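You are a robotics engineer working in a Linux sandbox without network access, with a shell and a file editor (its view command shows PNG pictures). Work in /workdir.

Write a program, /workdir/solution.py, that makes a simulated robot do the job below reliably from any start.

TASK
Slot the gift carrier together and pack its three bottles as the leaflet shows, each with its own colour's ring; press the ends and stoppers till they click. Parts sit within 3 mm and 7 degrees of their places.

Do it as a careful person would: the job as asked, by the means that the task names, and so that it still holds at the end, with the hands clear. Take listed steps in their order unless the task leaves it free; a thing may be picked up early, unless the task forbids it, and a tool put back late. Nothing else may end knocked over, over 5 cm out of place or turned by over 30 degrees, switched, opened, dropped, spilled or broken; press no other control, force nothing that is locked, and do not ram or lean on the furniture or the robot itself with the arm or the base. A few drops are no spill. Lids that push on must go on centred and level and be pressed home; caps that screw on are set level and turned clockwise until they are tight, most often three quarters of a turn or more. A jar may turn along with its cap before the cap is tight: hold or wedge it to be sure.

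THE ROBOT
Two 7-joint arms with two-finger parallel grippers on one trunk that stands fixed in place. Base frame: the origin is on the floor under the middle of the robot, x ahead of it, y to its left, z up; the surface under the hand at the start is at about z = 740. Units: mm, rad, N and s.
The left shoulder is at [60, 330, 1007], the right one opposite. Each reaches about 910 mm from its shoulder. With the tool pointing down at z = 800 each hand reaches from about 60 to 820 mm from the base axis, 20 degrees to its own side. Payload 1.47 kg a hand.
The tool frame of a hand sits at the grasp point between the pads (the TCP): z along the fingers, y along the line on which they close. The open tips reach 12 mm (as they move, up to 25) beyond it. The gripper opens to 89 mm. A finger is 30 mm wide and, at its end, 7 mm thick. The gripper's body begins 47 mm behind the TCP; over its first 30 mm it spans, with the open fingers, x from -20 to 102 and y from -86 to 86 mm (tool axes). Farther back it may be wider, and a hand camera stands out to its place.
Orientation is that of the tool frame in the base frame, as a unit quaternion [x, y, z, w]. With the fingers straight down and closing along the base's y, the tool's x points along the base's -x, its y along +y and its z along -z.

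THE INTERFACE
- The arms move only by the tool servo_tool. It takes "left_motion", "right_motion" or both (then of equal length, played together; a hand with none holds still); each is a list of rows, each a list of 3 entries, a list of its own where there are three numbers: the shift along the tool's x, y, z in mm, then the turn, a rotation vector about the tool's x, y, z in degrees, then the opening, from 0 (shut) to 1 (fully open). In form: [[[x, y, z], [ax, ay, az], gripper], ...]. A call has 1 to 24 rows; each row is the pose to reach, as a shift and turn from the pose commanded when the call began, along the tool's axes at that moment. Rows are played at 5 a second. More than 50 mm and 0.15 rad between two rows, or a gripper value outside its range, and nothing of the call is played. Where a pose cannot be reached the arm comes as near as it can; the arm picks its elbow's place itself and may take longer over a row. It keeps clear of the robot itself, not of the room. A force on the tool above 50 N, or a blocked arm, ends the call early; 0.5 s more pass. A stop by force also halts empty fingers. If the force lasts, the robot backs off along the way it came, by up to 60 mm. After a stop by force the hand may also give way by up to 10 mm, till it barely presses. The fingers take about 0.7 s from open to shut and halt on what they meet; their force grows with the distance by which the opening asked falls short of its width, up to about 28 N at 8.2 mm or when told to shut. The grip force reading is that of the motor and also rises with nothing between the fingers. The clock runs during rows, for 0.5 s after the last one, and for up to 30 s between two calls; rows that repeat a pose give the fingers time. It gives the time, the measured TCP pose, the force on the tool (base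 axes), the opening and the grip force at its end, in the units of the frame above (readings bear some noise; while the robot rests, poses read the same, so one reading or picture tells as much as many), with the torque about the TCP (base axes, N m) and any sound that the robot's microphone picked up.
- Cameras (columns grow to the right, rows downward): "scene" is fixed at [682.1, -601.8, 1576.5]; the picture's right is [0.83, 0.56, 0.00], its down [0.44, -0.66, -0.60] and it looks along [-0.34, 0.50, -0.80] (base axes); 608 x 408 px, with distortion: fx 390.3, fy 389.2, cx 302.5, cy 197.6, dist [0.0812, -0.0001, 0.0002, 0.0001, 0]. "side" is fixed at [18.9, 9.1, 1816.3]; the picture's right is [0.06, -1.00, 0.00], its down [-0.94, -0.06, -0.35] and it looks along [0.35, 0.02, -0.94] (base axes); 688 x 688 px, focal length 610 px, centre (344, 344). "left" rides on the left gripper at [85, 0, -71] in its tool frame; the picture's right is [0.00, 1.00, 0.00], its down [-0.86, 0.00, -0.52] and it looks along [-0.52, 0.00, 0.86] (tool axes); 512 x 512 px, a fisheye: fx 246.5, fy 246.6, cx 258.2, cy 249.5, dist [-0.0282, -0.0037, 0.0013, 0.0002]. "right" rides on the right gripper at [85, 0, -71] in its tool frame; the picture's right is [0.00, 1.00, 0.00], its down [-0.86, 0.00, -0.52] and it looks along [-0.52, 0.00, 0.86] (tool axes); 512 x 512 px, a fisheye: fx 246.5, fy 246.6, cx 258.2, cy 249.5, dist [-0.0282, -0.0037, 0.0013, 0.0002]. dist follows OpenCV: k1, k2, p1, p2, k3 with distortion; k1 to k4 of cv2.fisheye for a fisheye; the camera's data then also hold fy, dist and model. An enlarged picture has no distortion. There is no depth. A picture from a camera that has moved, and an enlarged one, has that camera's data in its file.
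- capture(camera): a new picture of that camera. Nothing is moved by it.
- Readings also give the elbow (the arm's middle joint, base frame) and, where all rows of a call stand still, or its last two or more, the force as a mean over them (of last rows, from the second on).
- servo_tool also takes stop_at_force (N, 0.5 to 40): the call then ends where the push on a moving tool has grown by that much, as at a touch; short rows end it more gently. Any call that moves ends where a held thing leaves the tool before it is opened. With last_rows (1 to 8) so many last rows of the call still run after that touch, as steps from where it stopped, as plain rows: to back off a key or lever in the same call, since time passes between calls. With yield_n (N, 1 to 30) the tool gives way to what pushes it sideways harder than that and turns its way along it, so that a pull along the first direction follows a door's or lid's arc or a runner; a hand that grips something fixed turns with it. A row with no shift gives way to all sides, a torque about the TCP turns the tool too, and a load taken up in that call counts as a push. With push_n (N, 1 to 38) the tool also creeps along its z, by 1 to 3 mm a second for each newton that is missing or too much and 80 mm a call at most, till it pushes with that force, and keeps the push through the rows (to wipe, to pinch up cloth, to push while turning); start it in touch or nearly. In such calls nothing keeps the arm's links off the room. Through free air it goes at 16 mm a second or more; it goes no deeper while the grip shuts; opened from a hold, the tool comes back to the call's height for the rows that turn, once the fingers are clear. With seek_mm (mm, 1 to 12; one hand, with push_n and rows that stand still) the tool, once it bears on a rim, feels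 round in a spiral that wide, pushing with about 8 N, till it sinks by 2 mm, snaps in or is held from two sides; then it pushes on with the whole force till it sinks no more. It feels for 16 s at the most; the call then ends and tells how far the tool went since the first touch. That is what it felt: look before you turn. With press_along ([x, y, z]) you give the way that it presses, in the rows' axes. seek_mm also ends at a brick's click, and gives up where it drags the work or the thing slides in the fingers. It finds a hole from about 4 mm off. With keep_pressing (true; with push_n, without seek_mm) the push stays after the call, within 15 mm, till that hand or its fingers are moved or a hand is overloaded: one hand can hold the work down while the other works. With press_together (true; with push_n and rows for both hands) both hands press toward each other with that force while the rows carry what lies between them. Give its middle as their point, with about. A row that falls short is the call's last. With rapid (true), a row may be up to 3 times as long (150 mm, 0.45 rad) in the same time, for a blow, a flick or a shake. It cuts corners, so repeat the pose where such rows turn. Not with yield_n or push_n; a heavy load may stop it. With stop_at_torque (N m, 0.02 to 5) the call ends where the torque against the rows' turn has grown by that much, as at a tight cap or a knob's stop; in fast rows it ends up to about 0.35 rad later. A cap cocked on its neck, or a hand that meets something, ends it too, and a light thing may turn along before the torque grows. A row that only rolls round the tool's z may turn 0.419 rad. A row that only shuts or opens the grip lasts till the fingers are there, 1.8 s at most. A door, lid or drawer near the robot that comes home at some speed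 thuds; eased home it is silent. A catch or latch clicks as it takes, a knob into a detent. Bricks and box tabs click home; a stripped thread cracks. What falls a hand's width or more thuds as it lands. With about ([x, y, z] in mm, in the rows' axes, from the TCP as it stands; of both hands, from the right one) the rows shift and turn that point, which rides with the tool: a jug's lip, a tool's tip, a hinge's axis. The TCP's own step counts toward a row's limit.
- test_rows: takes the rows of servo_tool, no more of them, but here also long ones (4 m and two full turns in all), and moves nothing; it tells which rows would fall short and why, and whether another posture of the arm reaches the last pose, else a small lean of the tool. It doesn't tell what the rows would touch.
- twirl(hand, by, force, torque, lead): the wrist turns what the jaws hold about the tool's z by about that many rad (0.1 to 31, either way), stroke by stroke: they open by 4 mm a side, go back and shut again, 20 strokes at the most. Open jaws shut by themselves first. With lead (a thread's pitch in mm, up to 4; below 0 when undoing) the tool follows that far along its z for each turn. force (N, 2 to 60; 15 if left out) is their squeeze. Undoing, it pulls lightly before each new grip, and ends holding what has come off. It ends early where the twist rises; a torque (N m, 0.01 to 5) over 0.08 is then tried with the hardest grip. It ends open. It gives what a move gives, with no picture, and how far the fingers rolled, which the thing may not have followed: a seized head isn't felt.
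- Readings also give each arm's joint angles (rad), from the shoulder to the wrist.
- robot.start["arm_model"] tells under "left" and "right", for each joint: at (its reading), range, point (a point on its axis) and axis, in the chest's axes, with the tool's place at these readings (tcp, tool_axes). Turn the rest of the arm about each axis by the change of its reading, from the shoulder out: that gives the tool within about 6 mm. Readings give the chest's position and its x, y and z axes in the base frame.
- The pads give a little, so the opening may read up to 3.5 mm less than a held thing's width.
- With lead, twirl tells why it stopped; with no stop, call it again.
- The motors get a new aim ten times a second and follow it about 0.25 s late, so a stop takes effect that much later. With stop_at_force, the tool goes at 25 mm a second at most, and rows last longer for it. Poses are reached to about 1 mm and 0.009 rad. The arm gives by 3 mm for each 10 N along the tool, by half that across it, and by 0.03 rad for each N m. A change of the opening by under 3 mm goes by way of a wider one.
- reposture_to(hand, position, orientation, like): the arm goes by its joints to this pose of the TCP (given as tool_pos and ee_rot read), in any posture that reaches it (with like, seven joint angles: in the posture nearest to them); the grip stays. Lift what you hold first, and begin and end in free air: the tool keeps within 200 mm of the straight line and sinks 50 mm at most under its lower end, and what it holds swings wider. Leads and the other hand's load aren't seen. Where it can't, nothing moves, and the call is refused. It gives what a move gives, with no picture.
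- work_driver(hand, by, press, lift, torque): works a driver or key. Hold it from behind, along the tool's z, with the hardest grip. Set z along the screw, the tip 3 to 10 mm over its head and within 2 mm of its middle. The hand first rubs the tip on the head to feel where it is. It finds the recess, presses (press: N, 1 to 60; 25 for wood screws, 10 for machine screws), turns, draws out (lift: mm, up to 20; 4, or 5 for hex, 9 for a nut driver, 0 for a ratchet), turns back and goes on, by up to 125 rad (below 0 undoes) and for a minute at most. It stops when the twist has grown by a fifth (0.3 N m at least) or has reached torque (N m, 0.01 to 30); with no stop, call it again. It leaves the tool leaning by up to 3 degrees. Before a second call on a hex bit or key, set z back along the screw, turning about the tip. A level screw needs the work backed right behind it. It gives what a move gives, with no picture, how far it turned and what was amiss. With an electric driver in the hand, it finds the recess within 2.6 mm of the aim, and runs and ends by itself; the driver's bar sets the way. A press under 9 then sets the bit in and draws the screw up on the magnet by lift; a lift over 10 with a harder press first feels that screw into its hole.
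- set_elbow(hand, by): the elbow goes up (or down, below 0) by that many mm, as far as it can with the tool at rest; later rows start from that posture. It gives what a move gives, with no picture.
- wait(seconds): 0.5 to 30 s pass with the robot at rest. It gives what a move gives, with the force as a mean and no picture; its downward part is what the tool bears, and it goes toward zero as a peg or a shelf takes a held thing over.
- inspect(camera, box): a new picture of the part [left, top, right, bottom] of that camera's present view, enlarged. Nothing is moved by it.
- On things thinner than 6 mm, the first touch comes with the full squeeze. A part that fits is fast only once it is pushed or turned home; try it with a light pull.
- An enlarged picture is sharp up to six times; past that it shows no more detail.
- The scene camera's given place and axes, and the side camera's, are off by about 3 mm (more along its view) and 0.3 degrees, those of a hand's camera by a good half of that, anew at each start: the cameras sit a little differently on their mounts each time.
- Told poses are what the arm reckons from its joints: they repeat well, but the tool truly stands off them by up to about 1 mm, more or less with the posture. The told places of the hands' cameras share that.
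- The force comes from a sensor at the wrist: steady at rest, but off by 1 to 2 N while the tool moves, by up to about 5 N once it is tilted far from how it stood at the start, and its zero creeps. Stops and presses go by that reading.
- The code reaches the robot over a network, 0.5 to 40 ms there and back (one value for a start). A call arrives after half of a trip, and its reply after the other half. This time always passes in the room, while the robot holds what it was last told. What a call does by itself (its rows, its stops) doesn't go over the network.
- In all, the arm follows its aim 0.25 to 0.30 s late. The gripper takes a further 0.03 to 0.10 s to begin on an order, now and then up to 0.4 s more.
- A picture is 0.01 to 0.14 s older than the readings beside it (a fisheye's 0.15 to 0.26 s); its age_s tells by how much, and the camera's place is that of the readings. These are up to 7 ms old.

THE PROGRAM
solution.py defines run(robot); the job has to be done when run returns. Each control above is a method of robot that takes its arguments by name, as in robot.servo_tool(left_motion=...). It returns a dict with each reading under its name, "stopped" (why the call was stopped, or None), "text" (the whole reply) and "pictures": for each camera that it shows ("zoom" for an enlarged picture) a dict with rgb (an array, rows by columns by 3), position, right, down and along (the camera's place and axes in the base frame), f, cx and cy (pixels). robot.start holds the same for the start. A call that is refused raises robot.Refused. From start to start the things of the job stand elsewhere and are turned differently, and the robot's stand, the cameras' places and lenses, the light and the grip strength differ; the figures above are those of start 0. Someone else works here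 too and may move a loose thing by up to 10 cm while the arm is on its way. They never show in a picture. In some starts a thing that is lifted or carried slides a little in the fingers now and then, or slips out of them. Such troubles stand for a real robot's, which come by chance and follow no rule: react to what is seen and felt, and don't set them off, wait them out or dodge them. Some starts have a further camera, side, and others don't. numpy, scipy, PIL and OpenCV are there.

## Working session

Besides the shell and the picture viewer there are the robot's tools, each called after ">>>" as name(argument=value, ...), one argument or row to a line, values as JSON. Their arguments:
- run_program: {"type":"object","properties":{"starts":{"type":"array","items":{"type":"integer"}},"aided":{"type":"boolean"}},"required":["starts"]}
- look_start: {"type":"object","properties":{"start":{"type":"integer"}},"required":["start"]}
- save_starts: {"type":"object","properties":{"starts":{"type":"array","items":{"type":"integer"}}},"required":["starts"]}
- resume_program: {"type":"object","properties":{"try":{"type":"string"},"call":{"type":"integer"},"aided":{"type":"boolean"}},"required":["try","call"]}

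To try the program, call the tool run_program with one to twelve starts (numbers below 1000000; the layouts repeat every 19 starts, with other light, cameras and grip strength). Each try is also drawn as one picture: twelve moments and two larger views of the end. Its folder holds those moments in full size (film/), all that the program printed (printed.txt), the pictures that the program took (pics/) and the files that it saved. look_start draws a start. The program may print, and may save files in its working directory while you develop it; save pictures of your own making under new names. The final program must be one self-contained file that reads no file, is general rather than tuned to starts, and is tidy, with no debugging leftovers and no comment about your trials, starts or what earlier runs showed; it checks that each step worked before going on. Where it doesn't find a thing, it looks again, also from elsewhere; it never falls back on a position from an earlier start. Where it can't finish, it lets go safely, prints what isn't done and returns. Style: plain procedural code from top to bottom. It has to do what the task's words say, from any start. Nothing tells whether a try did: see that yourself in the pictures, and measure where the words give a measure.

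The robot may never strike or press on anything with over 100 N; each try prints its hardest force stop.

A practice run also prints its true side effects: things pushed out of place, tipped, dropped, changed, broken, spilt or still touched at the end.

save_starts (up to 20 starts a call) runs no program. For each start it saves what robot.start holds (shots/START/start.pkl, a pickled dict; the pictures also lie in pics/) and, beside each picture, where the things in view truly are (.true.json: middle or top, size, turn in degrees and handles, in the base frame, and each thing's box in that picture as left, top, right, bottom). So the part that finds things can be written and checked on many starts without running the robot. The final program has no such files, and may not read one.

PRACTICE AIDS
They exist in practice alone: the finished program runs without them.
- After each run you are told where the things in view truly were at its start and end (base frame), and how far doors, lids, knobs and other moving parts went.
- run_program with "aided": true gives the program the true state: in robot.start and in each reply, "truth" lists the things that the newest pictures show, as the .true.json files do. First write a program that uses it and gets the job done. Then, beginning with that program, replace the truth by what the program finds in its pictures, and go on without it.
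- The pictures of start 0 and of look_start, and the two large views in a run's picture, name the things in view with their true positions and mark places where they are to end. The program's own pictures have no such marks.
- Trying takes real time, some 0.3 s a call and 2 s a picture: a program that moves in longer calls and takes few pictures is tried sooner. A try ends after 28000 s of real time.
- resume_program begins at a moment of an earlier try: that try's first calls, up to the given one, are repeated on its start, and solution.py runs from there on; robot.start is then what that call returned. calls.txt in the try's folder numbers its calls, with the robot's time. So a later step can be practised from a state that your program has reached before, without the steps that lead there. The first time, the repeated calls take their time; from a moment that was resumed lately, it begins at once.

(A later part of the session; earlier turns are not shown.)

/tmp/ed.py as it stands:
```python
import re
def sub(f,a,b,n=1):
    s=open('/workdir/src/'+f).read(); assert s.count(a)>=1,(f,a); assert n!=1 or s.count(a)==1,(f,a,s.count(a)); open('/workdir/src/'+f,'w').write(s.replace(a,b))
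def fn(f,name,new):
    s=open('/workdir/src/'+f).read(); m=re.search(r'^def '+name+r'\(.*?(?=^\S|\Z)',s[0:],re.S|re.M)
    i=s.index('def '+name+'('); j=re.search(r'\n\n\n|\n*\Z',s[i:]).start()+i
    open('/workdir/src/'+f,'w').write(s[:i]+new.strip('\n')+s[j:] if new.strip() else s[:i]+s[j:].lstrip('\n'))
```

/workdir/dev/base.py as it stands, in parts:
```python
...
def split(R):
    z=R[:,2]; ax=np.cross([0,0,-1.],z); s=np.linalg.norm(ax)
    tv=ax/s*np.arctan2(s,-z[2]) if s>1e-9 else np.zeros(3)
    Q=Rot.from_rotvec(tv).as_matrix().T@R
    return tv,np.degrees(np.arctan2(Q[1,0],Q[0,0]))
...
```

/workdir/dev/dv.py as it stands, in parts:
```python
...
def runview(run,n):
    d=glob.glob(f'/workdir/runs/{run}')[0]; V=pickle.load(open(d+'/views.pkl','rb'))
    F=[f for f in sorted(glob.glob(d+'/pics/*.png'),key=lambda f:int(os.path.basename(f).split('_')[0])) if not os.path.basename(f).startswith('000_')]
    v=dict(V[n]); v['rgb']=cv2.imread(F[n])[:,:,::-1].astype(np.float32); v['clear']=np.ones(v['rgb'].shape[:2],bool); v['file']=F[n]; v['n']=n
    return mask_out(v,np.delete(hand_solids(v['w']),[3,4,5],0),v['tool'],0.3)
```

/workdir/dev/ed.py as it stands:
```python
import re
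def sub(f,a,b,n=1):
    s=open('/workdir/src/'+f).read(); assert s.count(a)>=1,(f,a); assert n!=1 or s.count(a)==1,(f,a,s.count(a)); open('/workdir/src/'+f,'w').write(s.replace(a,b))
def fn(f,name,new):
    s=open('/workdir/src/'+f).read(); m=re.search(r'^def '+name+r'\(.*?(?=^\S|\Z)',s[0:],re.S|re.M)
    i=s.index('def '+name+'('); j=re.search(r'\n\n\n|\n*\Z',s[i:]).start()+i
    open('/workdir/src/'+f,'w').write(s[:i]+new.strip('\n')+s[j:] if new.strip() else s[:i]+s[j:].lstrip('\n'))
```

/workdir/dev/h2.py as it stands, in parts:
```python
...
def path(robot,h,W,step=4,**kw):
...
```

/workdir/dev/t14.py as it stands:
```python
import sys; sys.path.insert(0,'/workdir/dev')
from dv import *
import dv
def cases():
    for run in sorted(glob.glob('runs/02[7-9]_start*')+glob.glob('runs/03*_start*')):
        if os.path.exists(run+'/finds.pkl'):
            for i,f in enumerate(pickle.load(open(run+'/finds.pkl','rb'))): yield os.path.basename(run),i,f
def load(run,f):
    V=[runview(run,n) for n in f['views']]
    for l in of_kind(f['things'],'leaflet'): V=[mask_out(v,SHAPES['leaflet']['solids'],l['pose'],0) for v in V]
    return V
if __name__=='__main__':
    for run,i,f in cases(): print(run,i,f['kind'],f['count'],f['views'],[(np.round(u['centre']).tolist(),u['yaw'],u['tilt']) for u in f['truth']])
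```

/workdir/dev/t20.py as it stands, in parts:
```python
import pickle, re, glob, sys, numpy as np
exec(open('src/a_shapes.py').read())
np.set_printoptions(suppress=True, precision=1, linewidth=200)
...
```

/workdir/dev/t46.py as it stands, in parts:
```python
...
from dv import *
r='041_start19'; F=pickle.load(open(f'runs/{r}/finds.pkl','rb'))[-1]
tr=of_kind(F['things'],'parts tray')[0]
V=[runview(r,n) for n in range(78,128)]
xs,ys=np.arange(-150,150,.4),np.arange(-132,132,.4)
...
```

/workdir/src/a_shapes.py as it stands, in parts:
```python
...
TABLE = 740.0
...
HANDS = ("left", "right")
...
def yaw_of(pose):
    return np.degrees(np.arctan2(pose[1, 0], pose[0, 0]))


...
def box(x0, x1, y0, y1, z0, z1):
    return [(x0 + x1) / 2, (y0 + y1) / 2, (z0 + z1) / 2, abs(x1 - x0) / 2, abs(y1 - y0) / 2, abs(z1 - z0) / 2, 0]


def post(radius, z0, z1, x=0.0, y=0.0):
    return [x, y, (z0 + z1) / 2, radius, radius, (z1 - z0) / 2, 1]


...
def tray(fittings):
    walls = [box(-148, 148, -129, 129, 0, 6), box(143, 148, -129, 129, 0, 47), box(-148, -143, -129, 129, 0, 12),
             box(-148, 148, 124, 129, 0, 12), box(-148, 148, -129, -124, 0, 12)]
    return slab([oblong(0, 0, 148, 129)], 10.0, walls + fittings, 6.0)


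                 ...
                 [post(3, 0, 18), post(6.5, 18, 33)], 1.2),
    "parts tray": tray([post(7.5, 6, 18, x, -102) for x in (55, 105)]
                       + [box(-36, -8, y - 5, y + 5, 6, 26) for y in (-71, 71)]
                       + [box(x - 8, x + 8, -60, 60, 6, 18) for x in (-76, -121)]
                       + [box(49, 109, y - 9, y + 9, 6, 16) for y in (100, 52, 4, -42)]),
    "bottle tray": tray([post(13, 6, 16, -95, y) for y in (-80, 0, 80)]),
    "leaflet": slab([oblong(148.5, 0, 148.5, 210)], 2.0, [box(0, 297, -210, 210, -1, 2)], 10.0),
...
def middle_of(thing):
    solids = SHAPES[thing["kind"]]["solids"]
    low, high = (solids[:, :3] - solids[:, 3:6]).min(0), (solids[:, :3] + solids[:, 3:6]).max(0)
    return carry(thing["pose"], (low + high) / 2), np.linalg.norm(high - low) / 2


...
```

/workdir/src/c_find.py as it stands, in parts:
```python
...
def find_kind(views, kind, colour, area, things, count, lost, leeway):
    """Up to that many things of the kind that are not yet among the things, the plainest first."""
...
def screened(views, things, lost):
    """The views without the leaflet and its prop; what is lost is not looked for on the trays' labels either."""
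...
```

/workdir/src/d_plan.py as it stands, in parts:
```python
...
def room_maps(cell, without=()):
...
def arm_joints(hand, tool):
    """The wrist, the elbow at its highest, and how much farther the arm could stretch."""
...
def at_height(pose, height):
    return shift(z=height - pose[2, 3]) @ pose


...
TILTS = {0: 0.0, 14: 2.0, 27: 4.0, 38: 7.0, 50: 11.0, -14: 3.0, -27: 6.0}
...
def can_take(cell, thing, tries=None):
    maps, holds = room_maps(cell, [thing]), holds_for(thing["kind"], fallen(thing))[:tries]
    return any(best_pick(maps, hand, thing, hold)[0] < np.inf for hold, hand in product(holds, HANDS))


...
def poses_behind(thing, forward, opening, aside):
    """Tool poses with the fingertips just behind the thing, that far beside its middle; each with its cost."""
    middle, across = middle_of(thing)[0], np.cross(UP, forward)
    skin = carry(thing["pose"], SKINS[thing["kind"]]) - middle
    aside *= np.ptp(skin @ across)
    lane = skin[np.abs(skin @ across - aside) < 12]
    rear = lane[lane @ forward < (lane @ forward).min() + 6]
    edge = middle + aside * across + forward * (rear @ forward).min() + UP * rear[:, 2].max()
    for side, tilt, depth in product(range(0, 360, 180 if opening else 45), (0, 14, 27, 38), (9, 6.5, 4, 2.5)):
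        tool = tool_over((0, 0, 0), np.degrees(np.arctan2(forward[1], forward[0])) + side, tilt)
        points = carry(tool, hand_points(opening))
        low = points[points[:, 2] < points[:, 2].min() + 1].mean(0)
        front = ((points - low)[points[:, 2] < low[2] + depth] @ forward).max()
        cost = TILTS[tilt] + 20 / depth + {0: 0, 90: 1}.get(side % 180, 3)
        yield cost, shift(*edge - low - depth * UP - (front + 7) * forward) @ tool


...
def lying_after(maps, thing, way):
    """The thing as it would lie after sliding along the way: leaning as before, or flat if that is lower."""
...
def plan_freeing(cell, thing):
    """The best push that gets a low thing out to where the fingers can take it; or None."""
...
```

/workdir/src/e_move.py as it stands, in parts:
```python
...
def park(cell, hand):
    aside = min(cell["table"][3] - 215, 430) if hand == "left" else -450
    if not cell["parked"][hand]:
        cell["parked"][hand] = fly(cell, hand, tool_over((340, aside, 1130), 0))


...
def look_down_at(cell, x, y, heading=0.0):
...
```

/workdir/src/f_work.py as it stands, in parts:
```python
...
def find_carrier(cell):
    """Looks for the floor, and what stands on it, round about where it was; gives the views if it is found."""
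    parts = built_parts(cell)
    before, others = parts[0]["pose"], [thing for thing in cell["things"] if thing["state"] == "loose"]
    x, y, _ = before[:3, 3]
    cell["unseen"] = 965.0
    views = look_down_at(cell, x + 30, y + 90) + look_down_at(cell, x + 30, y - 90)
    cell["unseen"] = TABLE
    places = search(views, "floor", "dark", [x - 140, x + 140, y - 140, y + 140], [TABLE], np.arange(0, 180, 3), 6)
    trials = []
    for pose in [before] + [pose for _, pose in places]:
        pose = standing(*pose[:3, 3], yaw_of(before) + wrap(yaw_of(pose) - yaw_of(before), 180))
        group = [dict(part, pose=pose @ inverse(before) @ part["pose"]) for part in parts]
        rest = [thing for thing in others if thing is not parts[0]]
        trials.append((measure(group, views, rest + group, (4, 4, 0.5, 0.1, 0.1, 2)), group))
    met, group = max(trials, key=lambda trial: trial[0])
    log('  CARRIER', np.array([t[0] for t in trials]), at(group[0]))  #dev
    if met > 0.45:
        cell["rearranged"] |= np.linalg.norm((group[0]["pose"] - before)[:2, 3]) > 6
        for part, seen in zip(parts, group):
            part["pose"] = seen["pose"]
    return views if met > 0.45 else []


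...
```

View /workdir/v/a.png

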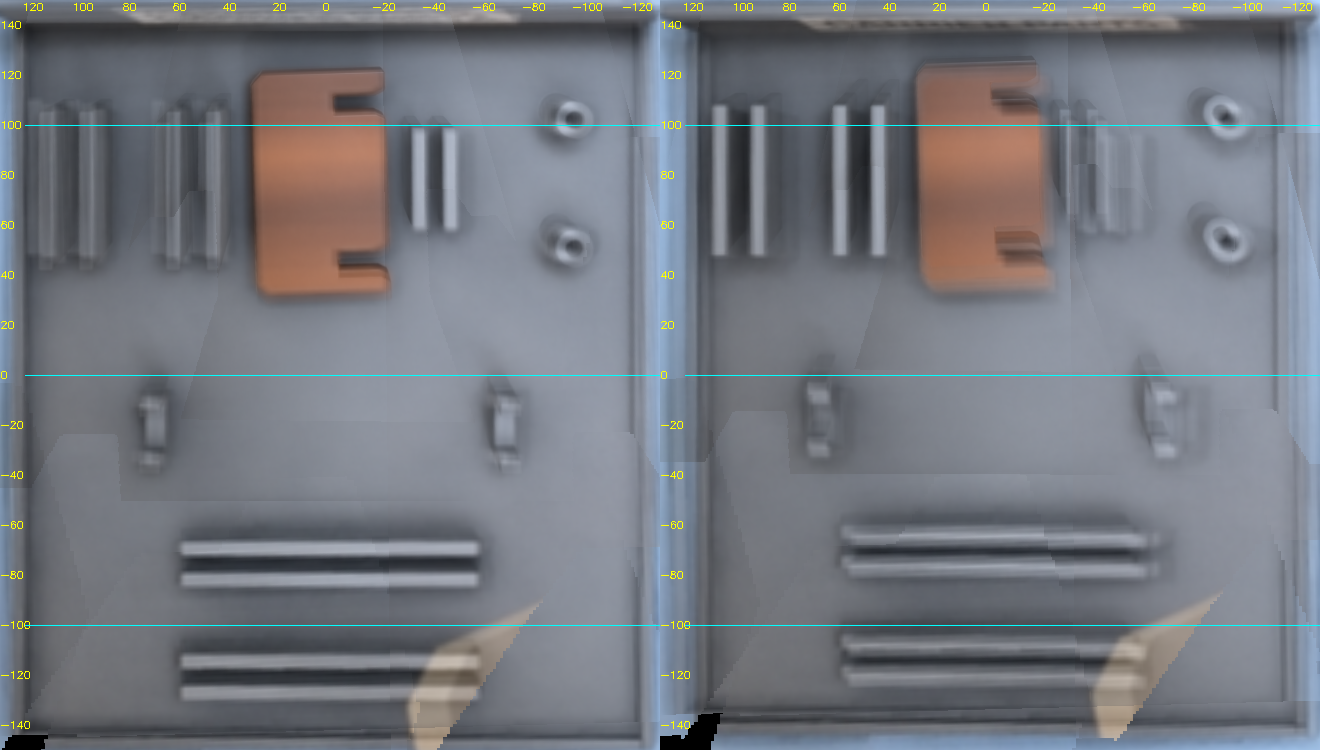

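```bash
cd /workdir && python3 - <<'EOF'
import sys; sys.path.insert(0,'dev')
from ed import *
sub('a_shapes.py','''    "parts tray": tray([post(7.5, 6, 18, x, -102) for x in (55, 105)]
                       + [box(-36, -8, y - 5, y + 5, 6, 26) for y in (-71, 71)]
                       + [box(x - 8, x + 8, -60, 60, 6, 18) for x in (-76, -121)]
                       + [box(49, 109, y - 9, y + 9, 6, 16) for y in (100, 52, 4, -42)]),
''','''    "parts tray": tray([post(8, 6, 24, x, -99) for x in (53, 103)]
                       + [box(-36, -6, y - 5, y + 5, 6, 26) for y in (-70, 70)]
                       + [box(x - 9, x + 9, -60, 60, 6, 14) for x in (-76, -121)]
                       + [box(48, 109, y - 10.5, y + 10.5, 6, 33) for y in (100, 52)]
                       + [box(59, 99, y - 9, y + 9, 6, 16) for y in (4, -42)]),
''')
EOF
sed -e "s/r='041_start19'/r='039_start140'/; s/'parts tray'/'bottle tray'/; s/range(78,128)/range(60,len(pickle.load(open(f'runs\/{r}\/views.pkl','rb'))))/" -e "s/^R={.*/R={'p0':(-112,-78,-97,-63),'p1':(-112,-78,-17,17),'p2':(-112,-78,63,97)}/" dev/t46.py > dev/t47.py; python3 dev/t47.py 8 17
```

```text
[(61, array([ 601.,  105., 1210.])), (62, array([ 598.,  -72., 1210.])), (75, array([ 635., -248., 1034.])), (81, array([ 720., -228., 1031.])), (87, array([ 764., -364., 1011.])), (90, array([ 756., -303., 1211.])), (91, array([ 575., -422., 1209.])), (96, array([ 590.,   96., 1060.])), (98, array([ 586., -525., 1031.])), (104, array([ 731., -528., 1011.])), (110, array([ 487.,  -26., 1032.])), (114, array([ 568.,   37., 1009.])), (115, array([ 566.,   45., 1044.])), (116, array([ 754., -145., 1009.])), (137, array([ 569.,  155., 1072.])), (144, array([ 603., -226., 1046.]))]
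p0 18.0 0.73
p1 18.0 0.43
p2 18.0 0.57
```

View /workdir/v/a.png

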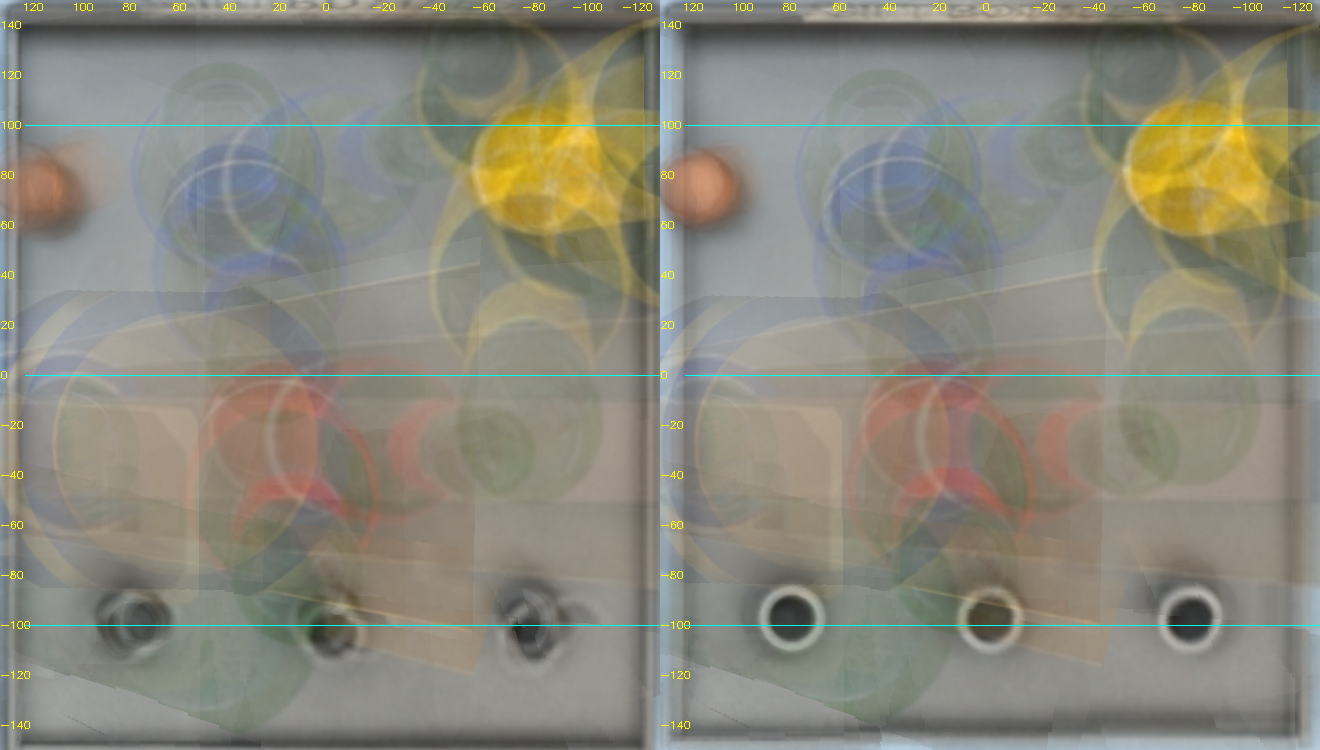

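```bash
cd /workdir && python3 - <<'EOF'
import sys; sys.path.insert(0,'dev')
from ed import *
sub('a_shapes.py','post(13, 6, 16, -95, y)','post(13, 6, 16, -98, y)')
sub('f_work.py','''    x, y, _ = before[:3, 3]
    cell["unseen"] = 965.0
    views = look_down_at(cell, x + 30, y + 90) + look_down_at(cell, x + 30, y - 90)
    cell["unseen"] = TABLE
''','''    x, y, _ = before[:3, 3]
    for hand in HANDS:
        if arm_joints(hand, at_height(cell["aim"][hand], 1060))[2] < 12:
            park(cell, hand)
    cell["unseen"] = 965.0
    views = look_down_at(cell, x + 30, y + 90) + look_down_at(cell, x + 30, y - 90)
    cell["unseen"] = TABLE
    if not views:
        return []
''')
EOF
grep -l DRAG runs/*/log.txt; for f in $(grep -l DRAG runs/*/log.txt); do echo $f; grep -A12 "^DRAG" $f | cut -c1-170 | head -30; done | head -120; sed -n '/^def plan_drag/,/^def carrier_steps/p' dev/keep/src_039/d_plan.py;  sed -n '/^def drag/,/^def move_floor/p' dev/keep/src_039/g_job.py
```

```text
runs/025_start45/log.txt
runs/040_start1/log.txt
runs/040_start11/log.txt
runs/040_start2/log.txt
runs/040_start23/log.txt
runs/040_start25/log.txt
runs/040_start3/log.txt
runs/025_start45/log.txt
DRAG floor (627.5,15.2,739.9,89.9) [-55.     0.05   0.  ] 2.196490262875936 left 270
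    . 235 r n14 [ 340.2 -450.7 1130. ] lag [ 0.2  0.7  0.   0.  -0.1 -0.1] F [ 0.3 -0.2 -0.2] w 33.1
    . 239 l n18 [627.   14.8 940.2] lag [-0.5  0.4 -0.2 -0.2  0.1  0.1] F [-0.1  0.2 -0.2] w 0.0
    . 241 l n5 [627.7  15.3 870.1] lag [ 0.2 -0.1  0.1 -0.2  0.1  0.1] F [-0.2  0.4  0.2] w 0.0
   see v26 floor 1 met 0.92 share 0.88 (627.5,15.4,740.1,90.1) [ 0.2 -0.   0.1 -0.   0.   0.1] err [0.5 0.4 0.1]
    . 243 l n5 [627.6  15.3 792.3] lag [ 0.1  0.1  0.  -0.2  0.1  0.2] F [ 0.   0.  -0.1] w 0.0
    . 245 l n9 force=4 [627.8  15.  781.1] lag [ 0.3  0.4 -3.8 -0.2  0.1  0.2] F [-0.2  0.3  0.5] w 0.0 ! stopped in row 9 (left hand): the force on the tool changed by a
    . 248 l n15 ush_n=7 [576.9  15.2 780.7] lag [ 4.1 -0.2  0.4 -0.2  0.8 -0.1] F [3.3 0.8 7.2] w 0.0
    . 250 l n6 [574.1  14.4 865.5] lag [-2.9  0.8  5.2  0.1 -0.8  0.1] F [-0.2  0.2  0. ] w 0.0
   see v27 floor 1 met 0.18 share 0.33 (568.1,15.1,740.1,89.9) [-0.4  4.4  0.  -0.  -0.  -0.2] err [-58.9   0.1   0.1]
    . 254 l n13 [ 566.7  104.9 1101.5] lag [-1.6  0.6  3.4  0.  -0.6  0.3] F [-0.1  0.  -0.1] w 88.9
    . 257 l n13 [ 340.3  409.4 1129.4] lag [ 0.3  0.6  0.6  0.  -0.5  0.1] F [ 0.  -0.1 -0.5] w 88.9
    . 261 r n15 [ 565.9  -73.8 1104.8] lag [-0.6 -0.7  0.1 -0.  -0.   0.1] F [ 0.3 -0.2  0. ] w 88.9
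--
DRAG floor (627.2,15.3,740.7,90.2) [-55.    -0.16   0.  ] 2.1949419344914767 left 270
    . 282 r n15 [ 340.5 -450.  1130. ] lag [ 0.5  0.   0.   0.   0.1 -0.3] F [ 0.3  0.  -0.2] w 88.9
    . 287 l n18 [626.8  15.3 936.3] lag [-0.4 -0.   3.  -0.  -0.2 -0.2] F [ 0.1  0.1 -0.2] w 0.0
    . 288 l n5 [626.4  15.2 868.6] lag [-0.8  0.1  2.4 -0.  -0.2 -0.2] F [-0.2  0.4  0. ] w 0.0
   see v30 floor 1 met 0.92 share 0.88 (627.5,15.2,740.2,90.1) [-0.1 -0.3 -0.5 -0.   0.  -0.1] err [0.5 0.2 0.2]
    . 290 l n5 [626.3  15.6 790.1] lag [-1.1 -0.4  2.4 -0.  -0.4 -0.3] F [0.1 0.1 0. ] w 0.0
    . 292 l n9 force=4 [626.9  16.  781.1] lag [-0.5 -0.8 -3.6 -0.  -0.3  0.2] F [0.2 0.1 0.7] w 0.0 ! stopped in row 9 (left hand): the force on the tool changed by as m
    . 296 l n15 ush_n=7 [576.7  16.2 780.9] lag [ 4.8 -0.4  0.2 -0.2  0.8 -0.1] F [3.9 1.7 7.2] w 0.0
    . 298 l n6 [572.8  15.6 865.2] lag [-4.   0.6  5.7  0.2 -0.8  0.1] F [-0.2  0.3 -0.1] w 0.0
   see v31 floor 1 met 0.16 share 0.32 (566.7,16.0,740.1,88.9) [ 0.9  5.7 -0.1  0.   0.  -1.2] err [-60.3   1.    0.1]
    . 301 l n13 [ 566.   104.2 1100.9] lag [-2.4  0.9  3.5  0.  -0.6  0.3] F [ 0.   0.2 -0.2] w 88.5
    . 304 l n13 [ 339.4  409.2 1128.1] lag [-0.6  0.8  1.9 -0.2 -0.1  0.2] F [-0.1 -0.2  0. ] w 88.5
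    . 308 r n15 [ 565.   -73.5 1105.5] lag [-0.9 -1.4 -0.9  0.   0.1 -0.1] F [ 0.2  0.1 -0.3] w 88.9
--
DRAG floor (626.7,16.1,741.6,90.5) [-55.    -0.45  -0.  ] 2.1891151128372695 left 270
    . 329 r n15 [ 340.5 -449.8 1130.4] lag [ 0.5 -0.2 -0.4 -0.1  0.  -0.3] F [ 0.  -0.3 -0.3] w 88.9
runs/040_start1/log.txt
DRAG side (472.0,309.7,769.2,71.8,L90.6) ('left', array([495.73, 301.95, 799.12]), array([ 0.,  0., -1.]), array([-73.61,  42.5 ,   0.  ]))
    . 361 l n18 [496.1 302.4 939.8] lag [ 0.4 -0.4  0.1  0.1  0.2  0.1] F [-0.3  0.  -0.1] w 0.0 g 23.0
    . 363 l n7 [495.5 301.9 833.8] lag [-0.2  0.1  0.3 -0.  -0.1  0.1] F [-0.2 -0.1  0.1] w 0.0 g 23.3
    . 366 l n15 force=3 [496.3 301.9 792.8] lag [  0.6   0.1 -13.7   0.   -0.1   0.1] F [-0.1  0.   0.4] w 0.0 g 22.4 ! stopped in row 13 (left hand): the force on the to
    . 370 l n18 ush_n=5 along=[0.0019999960000080005, -1.999996000008001e-06, 0.9999980000040002] [424.  343.4 782.4] lag [ 1.3  1.  10.4  0.   0.5 -0.1] F [ 2.6 -2.8  5.
    . 372 l n4 [422.  343.9 814.2] lag [-2.  -0.5  3.2 -0.  -0.3  0.1] F [-0.1 -0.3 -0.5] w 0.0 g 22.7
    . 375 l n14 [ 534.6  362.9 1102.2] lag [-1.5 -0.9  2.6 -0.1 -0.5  0.1] F [ 0.2  0.9 -0.1] w 88.8 g 0.1
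    . 377 l n7 [ 444.3  242.7 1103. ] lag [-1.3 -0.7  1.8  0.  -0.3 -0.1] F [0.1 0.9 0.1] w 88.8 g 0.1
   see v51 divider 1 met 0.75 share 0.99 (624.7,399.5,745.5,0.4) [-0.4  0.2  0.8  0.   0.   0.3] err [-0.4  0.5 -0.5]
   see v51 divider 1 met 0.78 share 1.00 (625.0,353.7,745.1,0.3) [-0.5  0.3  0.7  0.  -0.   0.1] err [-0.   0.7 -0.9]
   see v51 peg 1 met 0.74 share 0.95 (380.5,391.9,740.6) [0.6 0.  0.5 0.  0.  0. ] err [-0.5  0.9  0.1]
  find light side ['3.00F', '2.42', '1.94', '1.63'] ['(461.1,315.9,759.0,71.5,L82.8)']
FOUND side ['(461.1,315.9,759.0,71.5,L82.8)err [-0.5  0.8  0.1] tilt 80'] truth [([517.0, 104.0, 789.0], 94.0, 0), ([485.0, 307.0, 762.0], -108.0, 80)]
--
DRAG side (461.1,315.9,759.0,71.5,L82.8) ('left', array([484.54, 307.82, 791.9 ]), array([ 0.,  0., -1.]), array([-47.63,  27.5 ,   0.  ]))
    . 408 l n16 [484.8 307.8 942.2] lag [-0.   0.3  1.6  0.3 -0.2 -0. ] F [-0.3 -0.1 -0.1] w 0.0 g 22.7
    . 410 l n7 [484.3 308.5 825.3] lag [ 0.7 -0.2  1.6  0.2 -0.1 -0. ] F [-0.2  0.  -0.2] w 0.0 g 22.5
    . 413 l n15 force=3 [484.8 308.9 791.1] lag [  1.1   0.3 -19.2   0.2  -0.   -0.2] F [-0.1 -0.2  0. ] w 0.0 g 22.8 ! stopped in row 11 (left hand): the force on the to
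    . 416 l n13 ush_n=5 along=[-4.00119235532178e-06, 0.0028288429952125736, 0.9999959988076448] [440.2 334.5 782. ] lag [-1.9  3.1  9.1 -0.5 -0.   0.2] F [ 2.9 -2.6  6.5
    . 418 l n4 [437.4 335.6 813.6] lag [ 1.1 -2.8  3.4  0.5  0.  -0.1] F [ 0.   0.1 -0.2] w 0.0 g 22.9
    . 422 l n20 [ 521.8  369.1 1102.5] lag [-2.7 -1.3  1.5  0.2 -0.1  0.2] F [ 0.2  0.8 -0.1] w 88.8 g 0.0
    . 424 l n7 [ 432.2  248.1 1103.4] lag [-1.9 -0.3  0.9  0.  -0.3 -0.1] F [0.  0.9 0.1] w 88.8 g 0.1
   elbow left 15 [-103.2, 320.1, 1255.8]
   see v53 divider 1 met 0.74 share 0.98 (623.4,400.2,746.7,0.2) [-1.2  0.7  1.3  0.   0.  -0.2] err [-0.6  1.2  0.7]
   see v53 divider 1 met 0.76 share 0.98 (623.7,354.7,746.0,0.4) [-1.3  0.9  0.9  0.   0.   0.1] err [-0.4  0.7 -0. ]
   see v53 peg 1 met 0.73 share 0.98 (380.6,391.8,741.5) [ 0.1 -0.1  0.9  0.   0.   0. ] err [-0.4  0.8  1. ]
  find light side ['3.01F', '2.72', '2.04', '1.89'] ['(459.8,317.0,759.7,71.0,L83.0)']
--
DRAG side (459.8,317.0,759.7,71.0,L83.0) ('left', array([483.19, 308.71, 792.57]), array([ 0.,  0., -1.]), array([-47.63,  27.5 ,   0.  ]))
    . 455 l n16 [482.1 309.  942.1] lag [ 0.3 -1.1  1.7  0.2 -0.1 -0. ] F [0.  0.2 0.1] w 0.0 g 22.7
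runs/040_start11/log.txt
DRAG divider (519.1,179.0,739.5,178.4,L71.1) ('left', array([546.4 , 202.91, 780.82]), array([ 0.,  0., -1.]), array([-30.,   0.,   0.]))
    . 563 r n24 [ 342.4 -452.3 1128.3] lag [ 2.4  2.3  1.7  0.5  0.1 -0.1] F [-0.1 -0.1 -0.3] w 58.1 g 0.0
    . 564 r n1 [ 342.4 -452.3 1128.2] lag [ 2.4  2.3  1.8  0.5  0.1 -0.2] F [-0.2 -0.2 -0.2] w 58.1 g 0.0
    . 567 l n13 [545.7 202.3 940.7] lag [-0.7  0.6 -0.7 -0.   0.2  0.2] F [ 0.3  0.  -0.2] w 0.0 g 19.5
    . 569 l n7 [546.2 202.7 816.3] lag [-0.2  0.2 -0.5  0.   0.2  0.2] F [ 0.  -0.3 -0.2] w 0.0 g 19.7
    . 572 l n15 force=3 [546.8 202.1 779.3] lag [  0.4   0.8 -18.5   0.    0.2   0.2] F [ 0.  -0.6  0.4] w 0.0 g 19.1 ! stopped in row 12 (left hand): the force on the to
    . 574 l n8 ush_n=5 along=[-0.003999968000256, 7.999936000512e-06, 0.9999920000639998] [518.3 202.3 778.9] lag [ 1.5 -0.2  0.4 -0.1  0.2 -0. ] F [ 2.9 -0.5  4.9] w 0.0
    . 576 l n4 [515.9 202.5 810.8] lag [-2.4 -0.2  3.1  0.1 -0.2  0. ] F [ 0.2 -0.3 -0.1] w 0.0 g 19.0
    . 579 l n13 [ 559.3  263.4 1102.9] lag [-0.7  0.2  2.3  0.  -0.3  0. ] F [-0.2 -0.9  0.2] w 88.9 g 0.1
    . 581 l n7 [ 469.3  142.7 1103. ] lag [-0.6  0.9  2.2  0.1 -0.3 -0.1] F [-0.2 -0.9  0.1] w 88.9 g 0.1
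   see v77 ring 1 met 0.48 share 1.00 (572.4,108.5,737.5) [ 0.5 -0.1 -0.8  0.  -0.   0. ] err [ 0.4 -0.5 -2.5]
  find dark divider ['2.92', '2.80F', '2.72', '2.70'] ['(507.5,178.4,743.4,178.6,L71.5)']
FOUND divider ['(507.5,178.4,743.4,178.6,L71.5)err [0.2 0.  1.7] tilt 72'] truth [([508.0, 203.0, 750.0], -92.0, 72), ([444.0, 96.0, 800.0], -90.0, 0)]
--
DRAG divider (720.8,227.3,790.6,171.0,L125.1) None
    . 858 r n12 [ 339.6 -449.4 1130.2] lag [-0.4 -0.6 -0.2  0.3  0.   0.1] F [-0.2  0.  -0.6] w 88.9 g 0.0
END 1117.8562881946564
runs/040_start2/log.txt
DRAG divider (678.8,-313.5,799.9,135.6,L106.6) ('right', array([ 676.26, -265.52,  859.04]), array([ 0.,  0., -1.]), array([-42.5 ,  73.61,   0.  ]))
    . 489 l n24 [ 380.   381.3 1105.8] lag [ 1.2 -0.5 -0.1  0.   0.3 -0.1] F [ 0.4  0.  -0.7] w 12.2 g 0.1
    . 490 l n5 [ 340.8  404.8 1130.7] lag [ 0.8  0.2 -0.7  0.2 -0.3  0. ] F [ 0.1 -0.3 -0.1] w 12.2 g 0.1
    . 495 r n15 [ 675.9 -264.4  941.2] lag [ 0.2 -1.1 -0.5  0.3  0.3  0.1] F [ 0.   0.1 -0.4] w 0.0 g 19.5
    . 496 r n4 [ 675.9 -264.9  894.1] lag [-0.  -0.7 -0.1 -0.1 -0.   0.1] F [-0.4  0.5 -0.1] w 0.0 g 19.3
    . 500 r n15 force=3 [ 676.4 -264.8  839.2] lag [ 0.5 -0.6 -0.2 -0.1 -0.   0.1] F [-0.4  0.2  0.1] w 0.0 g 19.5
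    . 501 r n4 [ 676.4 -265.1  874.3] lag [ 0.3 -0.3 -0.3 -0.1 -0.   0.1] F [-0.1 -0.1 -0.1] w 0.0 g 19.4
    . 504 r n12 [ 720.  -228.7 1106.1] lag [ 0.2 -0.1 -0.9  0.3 -0.  -0.3] F [0.1 0.9 0.6] w 89.0 g 0.0
    . 507 r n9 [ 538.4 -348.9 1105.1] lag [-0.4  0.1 -0.1  0.1  0.1  0. ] F [-0.3  0.6  0.6] w 89.0 g 0.0
   see v70 bottle 1 met 0.54 share 0.77 (756.7,-313.3,740.7) [ 0.5  0.1 -1.7 -0.1 -0.  -0. ] err [-0.4  0.8  0.7]
   see v70 bottle 1 met 0.61 share 0.87 (624.8,-285.4,744.9) [-0.  -0.2 -1.5  0.  -0.  -0. ] err [-0.2  0.6 -1.1]
   see v70 ring 1 met 0.49 share 1.00 (645.7,-375.2,744.6) [-0.3  0.3 -1.4 -0.   0.  -0. ] err [-0.3  0.8 -1.4]
   see v70 ring 1 met 0.71 share 1.00 (619.0,-199.4,746.2) [ 0.3 -0.  -0.7 -0.   0.  -0. ] err [0.  0.6 0.2]
--
DRAG divider (814.2,167.4,784.0,176.0,L122.9) None
DRAG divider (814.2,167.4,784.0,176.0,L122.9) None
DRAG divider (814.2,167.4,784.0,176.0,L122.9) None
DRAG divider (814.2,167.4,784.0,176.0,L122.9) None
DRAG divider (814.2,167.4,784.0,176.0,L122.9) None
DRAG divider (814.2,167.4,784.0,176.0,L122.9) None
DRAG divider (814.2,167.4,784.0,176.0,L122.9) None
    . 558 r n10 [ 340.1 -450.7 1129.5] lag [0.1 0.7 0.5 0.  0.1 0. ] F [-0.2  0.4  0.4] w 89.0 g 0.1
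END 778.6385562419891
runs/040_start23/log.txt
DRAG side (425.9,193.6,752.0,175.3,L23.1) ('left', array([360.11, 192.72, 827.27]), array([-0.31, -0.53, -0.79]), array([47.63, 27.5 ,  0.  ]))
    . 269 r n15 [ 339.7 -449.7 1131.1] lag [-0.3 -0.3 -1.1 -0.1  0.1 -0.1] F [ 0.1  0.3 -0.5] w 88.8 g 0.1
    . 275 l n20 [360.3 192.4 997.1] lag [-0.  -0.3  0.4  0.   0.2 -0.3] F [0.8 0.3 0.1] w 0.0 g 16.8
   elbow left 61 [26.9, 386.0, 1296.9]
    . 278 l n8 [360.2 192.1 861.5] lag [-0.1 -0.4  0.9  0.3  0.   0.1] F [0.9 0.  0.2] w 0.0 g 16.4
    . 282 l n15 force=3 [360.3 192.1 807.9] lag [ 0.7 -0.5 -0.2  0.3  0.   0.1] F [0.7 0.1 0.1] w 0.0 g 16.4
    . 283 l n4 [360.  193.  842.1] lag [-0.3  0.2  0.   0.2 -0.1  0.1] F [1.  0.2 0. ] w 0.0 g 16.6
    . 289 l n24 [ 474.5  243.2 1105.1] lag [ 0.5  0.6  0.4 -0.2 -0.1 -0.1] F [ 1.3 -0.4 -0.2] w 88.8 g 0.0
    . 289 l n1 [ 474.4  243.3 1104.9] lag [ 0.4  0.5  0.6 -0.3 -0.1  0. ] F [ 1.2 -0.2 -0.2] w 88.8 g 0.2
    . 292 l n7 [ 384.1  123.9 1104.9] lag [ 0.1 -0.1  0.4 -0.1  0.1 -0.1] F [ 1.1 -0.2 -0.2] w 88.8 g 0.1
   elbow left 40 [-81.1, 372.9, 1265.8]
   see v40 divider 1 met 0.76 share 0.99 (524.5,303.9,745.2,0.2) [ 0.2 -0.5 -0.7  0.   0.  -0.1] err [ 0.5  0.9 -0.8]
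   see v40 bottle 1 met 0.48 share 0.71 (324.4,79.6,741.2) [ 0.1 -0.8  0.  -0.  -0.   0. ] err [ 1.4 -0.4  1.2]
--
DRAG side (425.8,202.4,752.9,-0.8,L42.5) ('left', array([358.37, 186.47, 816.33]), array([ 0.,  0., -1.]), array([27.5 , 47.63,  0.  ]))
def plan_drag(cell, thing):
    """The best hand, its pose with the shut fingertips on top of the thing, and the way to drag that; or None."""
    maps, skin, middle = room_maps(cell, [thing]), carry(thing["pose"], SKINS[thing["kind"]]), middle_of(thing)[0]
    lengthwise = np.linalg.svd((outline_of(thing) - middle) * [1, 1, 0], full_matrices=False)[2][0]
    for way, height in dragging_ways(cell, maps, thing)[:8]:
        options = []
        for share in (0, 0.3, -0.3):
            spot = middle + share * np.ptp(skin @ lengthwise) * lengthwise
            spot[2] = skin[np.linalg.norm((skin - spot)[:, :2], axis=1) < 17, 2].max()
            sinking = way + UP * min(0.0, height + 4 - spot[2])
            for hand, heading, tilt in product(HANDS, range(0, 360, 30), (0, 14, 27, 38)):
                tool = tool_over(spot, heading, tilt) @ shift(14.0 * (tilt > 0), 0, -finger_reach(0))
                cost = TILTS[tilt] + 8 * abs(share)
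                if cost + station_cost(maps, hand, tool, hand_points(0.0)) < cheapest(options)[0]:
                    cost += max(station_cost(maps, hand, shift(*part * sinking) @ tool, hand_points(0.0))
                                for part in np.linspace(0, 1, 5))
                    options.append((cost, (hand, tool, way)))
        if cheapest(options)[0] < np.inf:
            return cheapest(options)[1]
    return None


def carrier_steps():
def drag(cell, thing):
    """Draws a low thing that the fingers cannot get round out into the open, with the fingertips on top of it."""
    plan = (fallen(thing) or thing["kind"] not in ("end", "bottle")) and plan_drag(cell, thing)
    log('DRAG', thing["kind"], at(thing), plan and (plan[0], plan[1][:3, 3], plan[1][:3, 2], plan[2]))  #dev
    if plan:
        hand, tool, way = plan
        cell["opening"][hand] = 0.0
        if travel(cell, hand, shift(z=35) @ tool):
            if not move(cell, hand, shift(z=-20) @ tool, stride=4.0, stop_at_force=3):
                aim = cell["aim"][hand]
                poses = [aim] * 3 + along_path(aim, [shift(*way) @ aim], 6.0)
                play(cell, hand, poses, push_n=5, press_along=(-aim[2, :3]).tolist())
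            move(cell, hand, shift(z=35) @ cell["aim"][hand], stride=12.0)
        find_again(cell, thing)


def free_ways(cell, thing, things, lengths):
    """Ways along the thing's axes on which it could slide among the things."""
    maps = room_maps(dict(cell, things=things), [thing])
    for length, angle in product(lengths, range(0, 360, 90)):
        way = turn(z=yaw_of(thing["pose"]) + angle)[:3, 0] * length
        if all(room_on_ground(cell, maps, thing["kind"], shift(*way * part) @ thing["pose"]) >= 0
               for part in spaced(0.15, 1, 6 / length)):
            yield way


def plan_push(cell, thing, way):
    """The hand that best pushes a flat thing along the way, its opening, and its pose behind the thing; or None."""
    maps, forward = room_maps(cell, [thing]), thing["pose"][:3, :3].T @ unit(way) * [1, 1, 0]
    behind = -forward * (np.abs(forward) @ SHAPES[thing["kind"]]["solids"][0, 3:6] + 23)
    opening, options = 50.0 * (thing["kind"] == "floor"), []
    for hand, heading, tilt in product(HANDS, (0, 180), (0, 14)):
        tool = tool_over(behind + (4 + tilt / 4) * UP, np.degrees(np.arctan2(forward[1], forward[0])) + heading, tilt)
        tool = tool @ shift(z=-finger_reach(opening))
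        costs = [station_cost(maps, hand, shift(*way * part) @ thing["pose"] @ tool, hand_points(opening))
                 for part in (0, 0.3, 0.7, 1.1)]
        options.append((max(costs) + TILTS[tilt], (hand, opening, tool)))
    cost, plan = min(options, key=lambda option: option[0])
    return plan if cost < np.inf else None


def push(cell, thing, way):
    """Pushes a flat thing along the table with the edges of the fingers; True if it is found after that."""
    hand, cell["opening"][hand], tool = plan_push(cell, thing, way)
    log('PUSH', thing["kind"], at(thing), way, hand)  #dev
    if not travel(cell, hand, shift(z=90) @ thing["pose"] @ tool):
        return False
    if sighted(cell, [thing], [look(cell, hand, outline_of(thing))], (2.5, 2.5, 1, 0.1, 0.1, 1.5)):
        start, high = thing["pose"] @ tool, shift(z=90)
        if move(cell, hand, shift(z=25) @ start, start, stride=8.0, stop_at_force=5):
            move(cell, hand, shift(*way + 7 * unit(way)) @ start, stride=4.0, stop_at_force=16)
            thing["pose"] = shift(*(cell["aim"][hand] - start)[:3, 3] * [1, 1, 0] - 7 * unit(way)) @ thing["pose"]
        back = shift(*-5 * unit(way)) @ cell["aim"][hand]
        move(cell, hand, back, back, high @ back, stride=8.0, rest=2)
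        if sighted(cell, [thing], [look(cell, hand, outline_of(thing))], (5, 5, 0.5, 0.1, 0.1, 4)):
            return True
    return find_carrier(cell) if thing["kind"] == "floor" else find_again(cell, thing)


def move_floor(cell):
```

```bash
cd /workdir && python3 - <<'EOF'
import sys; sys.path.insert(0,'dev')
from ed import *
sub('d_plan.py','''    for side, tilt, depth in product(range(0, 360, 180 if opening else 45), (0, 14, 27, 38), (9, 6.5, 4, 2.5)):
''','''    for side, tilt, depth in product(range(0, 360, 180 if opening else 45), TILTS, (9, 6.5, 4, 2.5)):
''')
EOF
cat > dev/t48.py <<'EOF'
import sys; sys.path.insert(0,'/workdir/dev')
from t14 import *
def at(t): return f"{middle_of(t)[0].round()} yaw {yaw_of(t['pose']):.0f} lean {np.degrees(np.arccos(t['pose'][2,2])):.0f}"
for a in sys.argv[1:]:
    r,i=a.split(':'); f=pickle.load(open(f'/workdir/runs/{r}/finds.pkl','rb'))[int(i)]; k=f['kind']
    V=screened([runview(r,n) for n in f['views']],f['things'],True); dv.at=at
    t=find_kind(V,k,f['colour'],f['area'],f['things'],1,True,0)[0]
    c=dict(things=f['things']+[t],table=f['area']-[4,-80,10,-10],unseen=TABLE,tried=[]); print(a,at(t))
    for n in range(4):
        t0=time.time()
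        if can_take(c,t): print('  can take'); break
        p=plan_freeing(c,t); print('  ',p and (p[0],p[2][:3,3].round(),p[2][:3,2],p[3]),round(time.time()-t0))
        if not p: break
        t['pose']=lying_after(room_maps(c,[t]),t,p[3])['pose']
EOF
python3 dev/t48.py 041_start3:9 041_start7:2 041_start25:3 041_start19:9 041_start3:0 041_start25:1
```

```text
041_start3:9 [696. 208. 743.] yaw -2 lean 90
   None 1
041_start7:2 [665. 141. 745.] yaw -4 lean 93
   None 15
041_start25:3 [592.  40. 746.] yaw -0 lean 89
   None 7
041_start19:9 [474. 365. 757.] yaw -180 lean 93
   ('left', array([499., 317., 783.]), array([ 0.,  0., -1.]), array([-17.36,   9.93,   0.  ])) 5
  can take
041_start3:0 [569. 199. 764.] yaw -9 lean 25
   ('left', array([700., 176., 807.]), array([-0.07, -0.45, -0.89]), array([-19.75,   3.16,   0.  ])) 1
  can take
041_start25:1 [567.  28. 779.] yaw -84 lean 84
  can take
```

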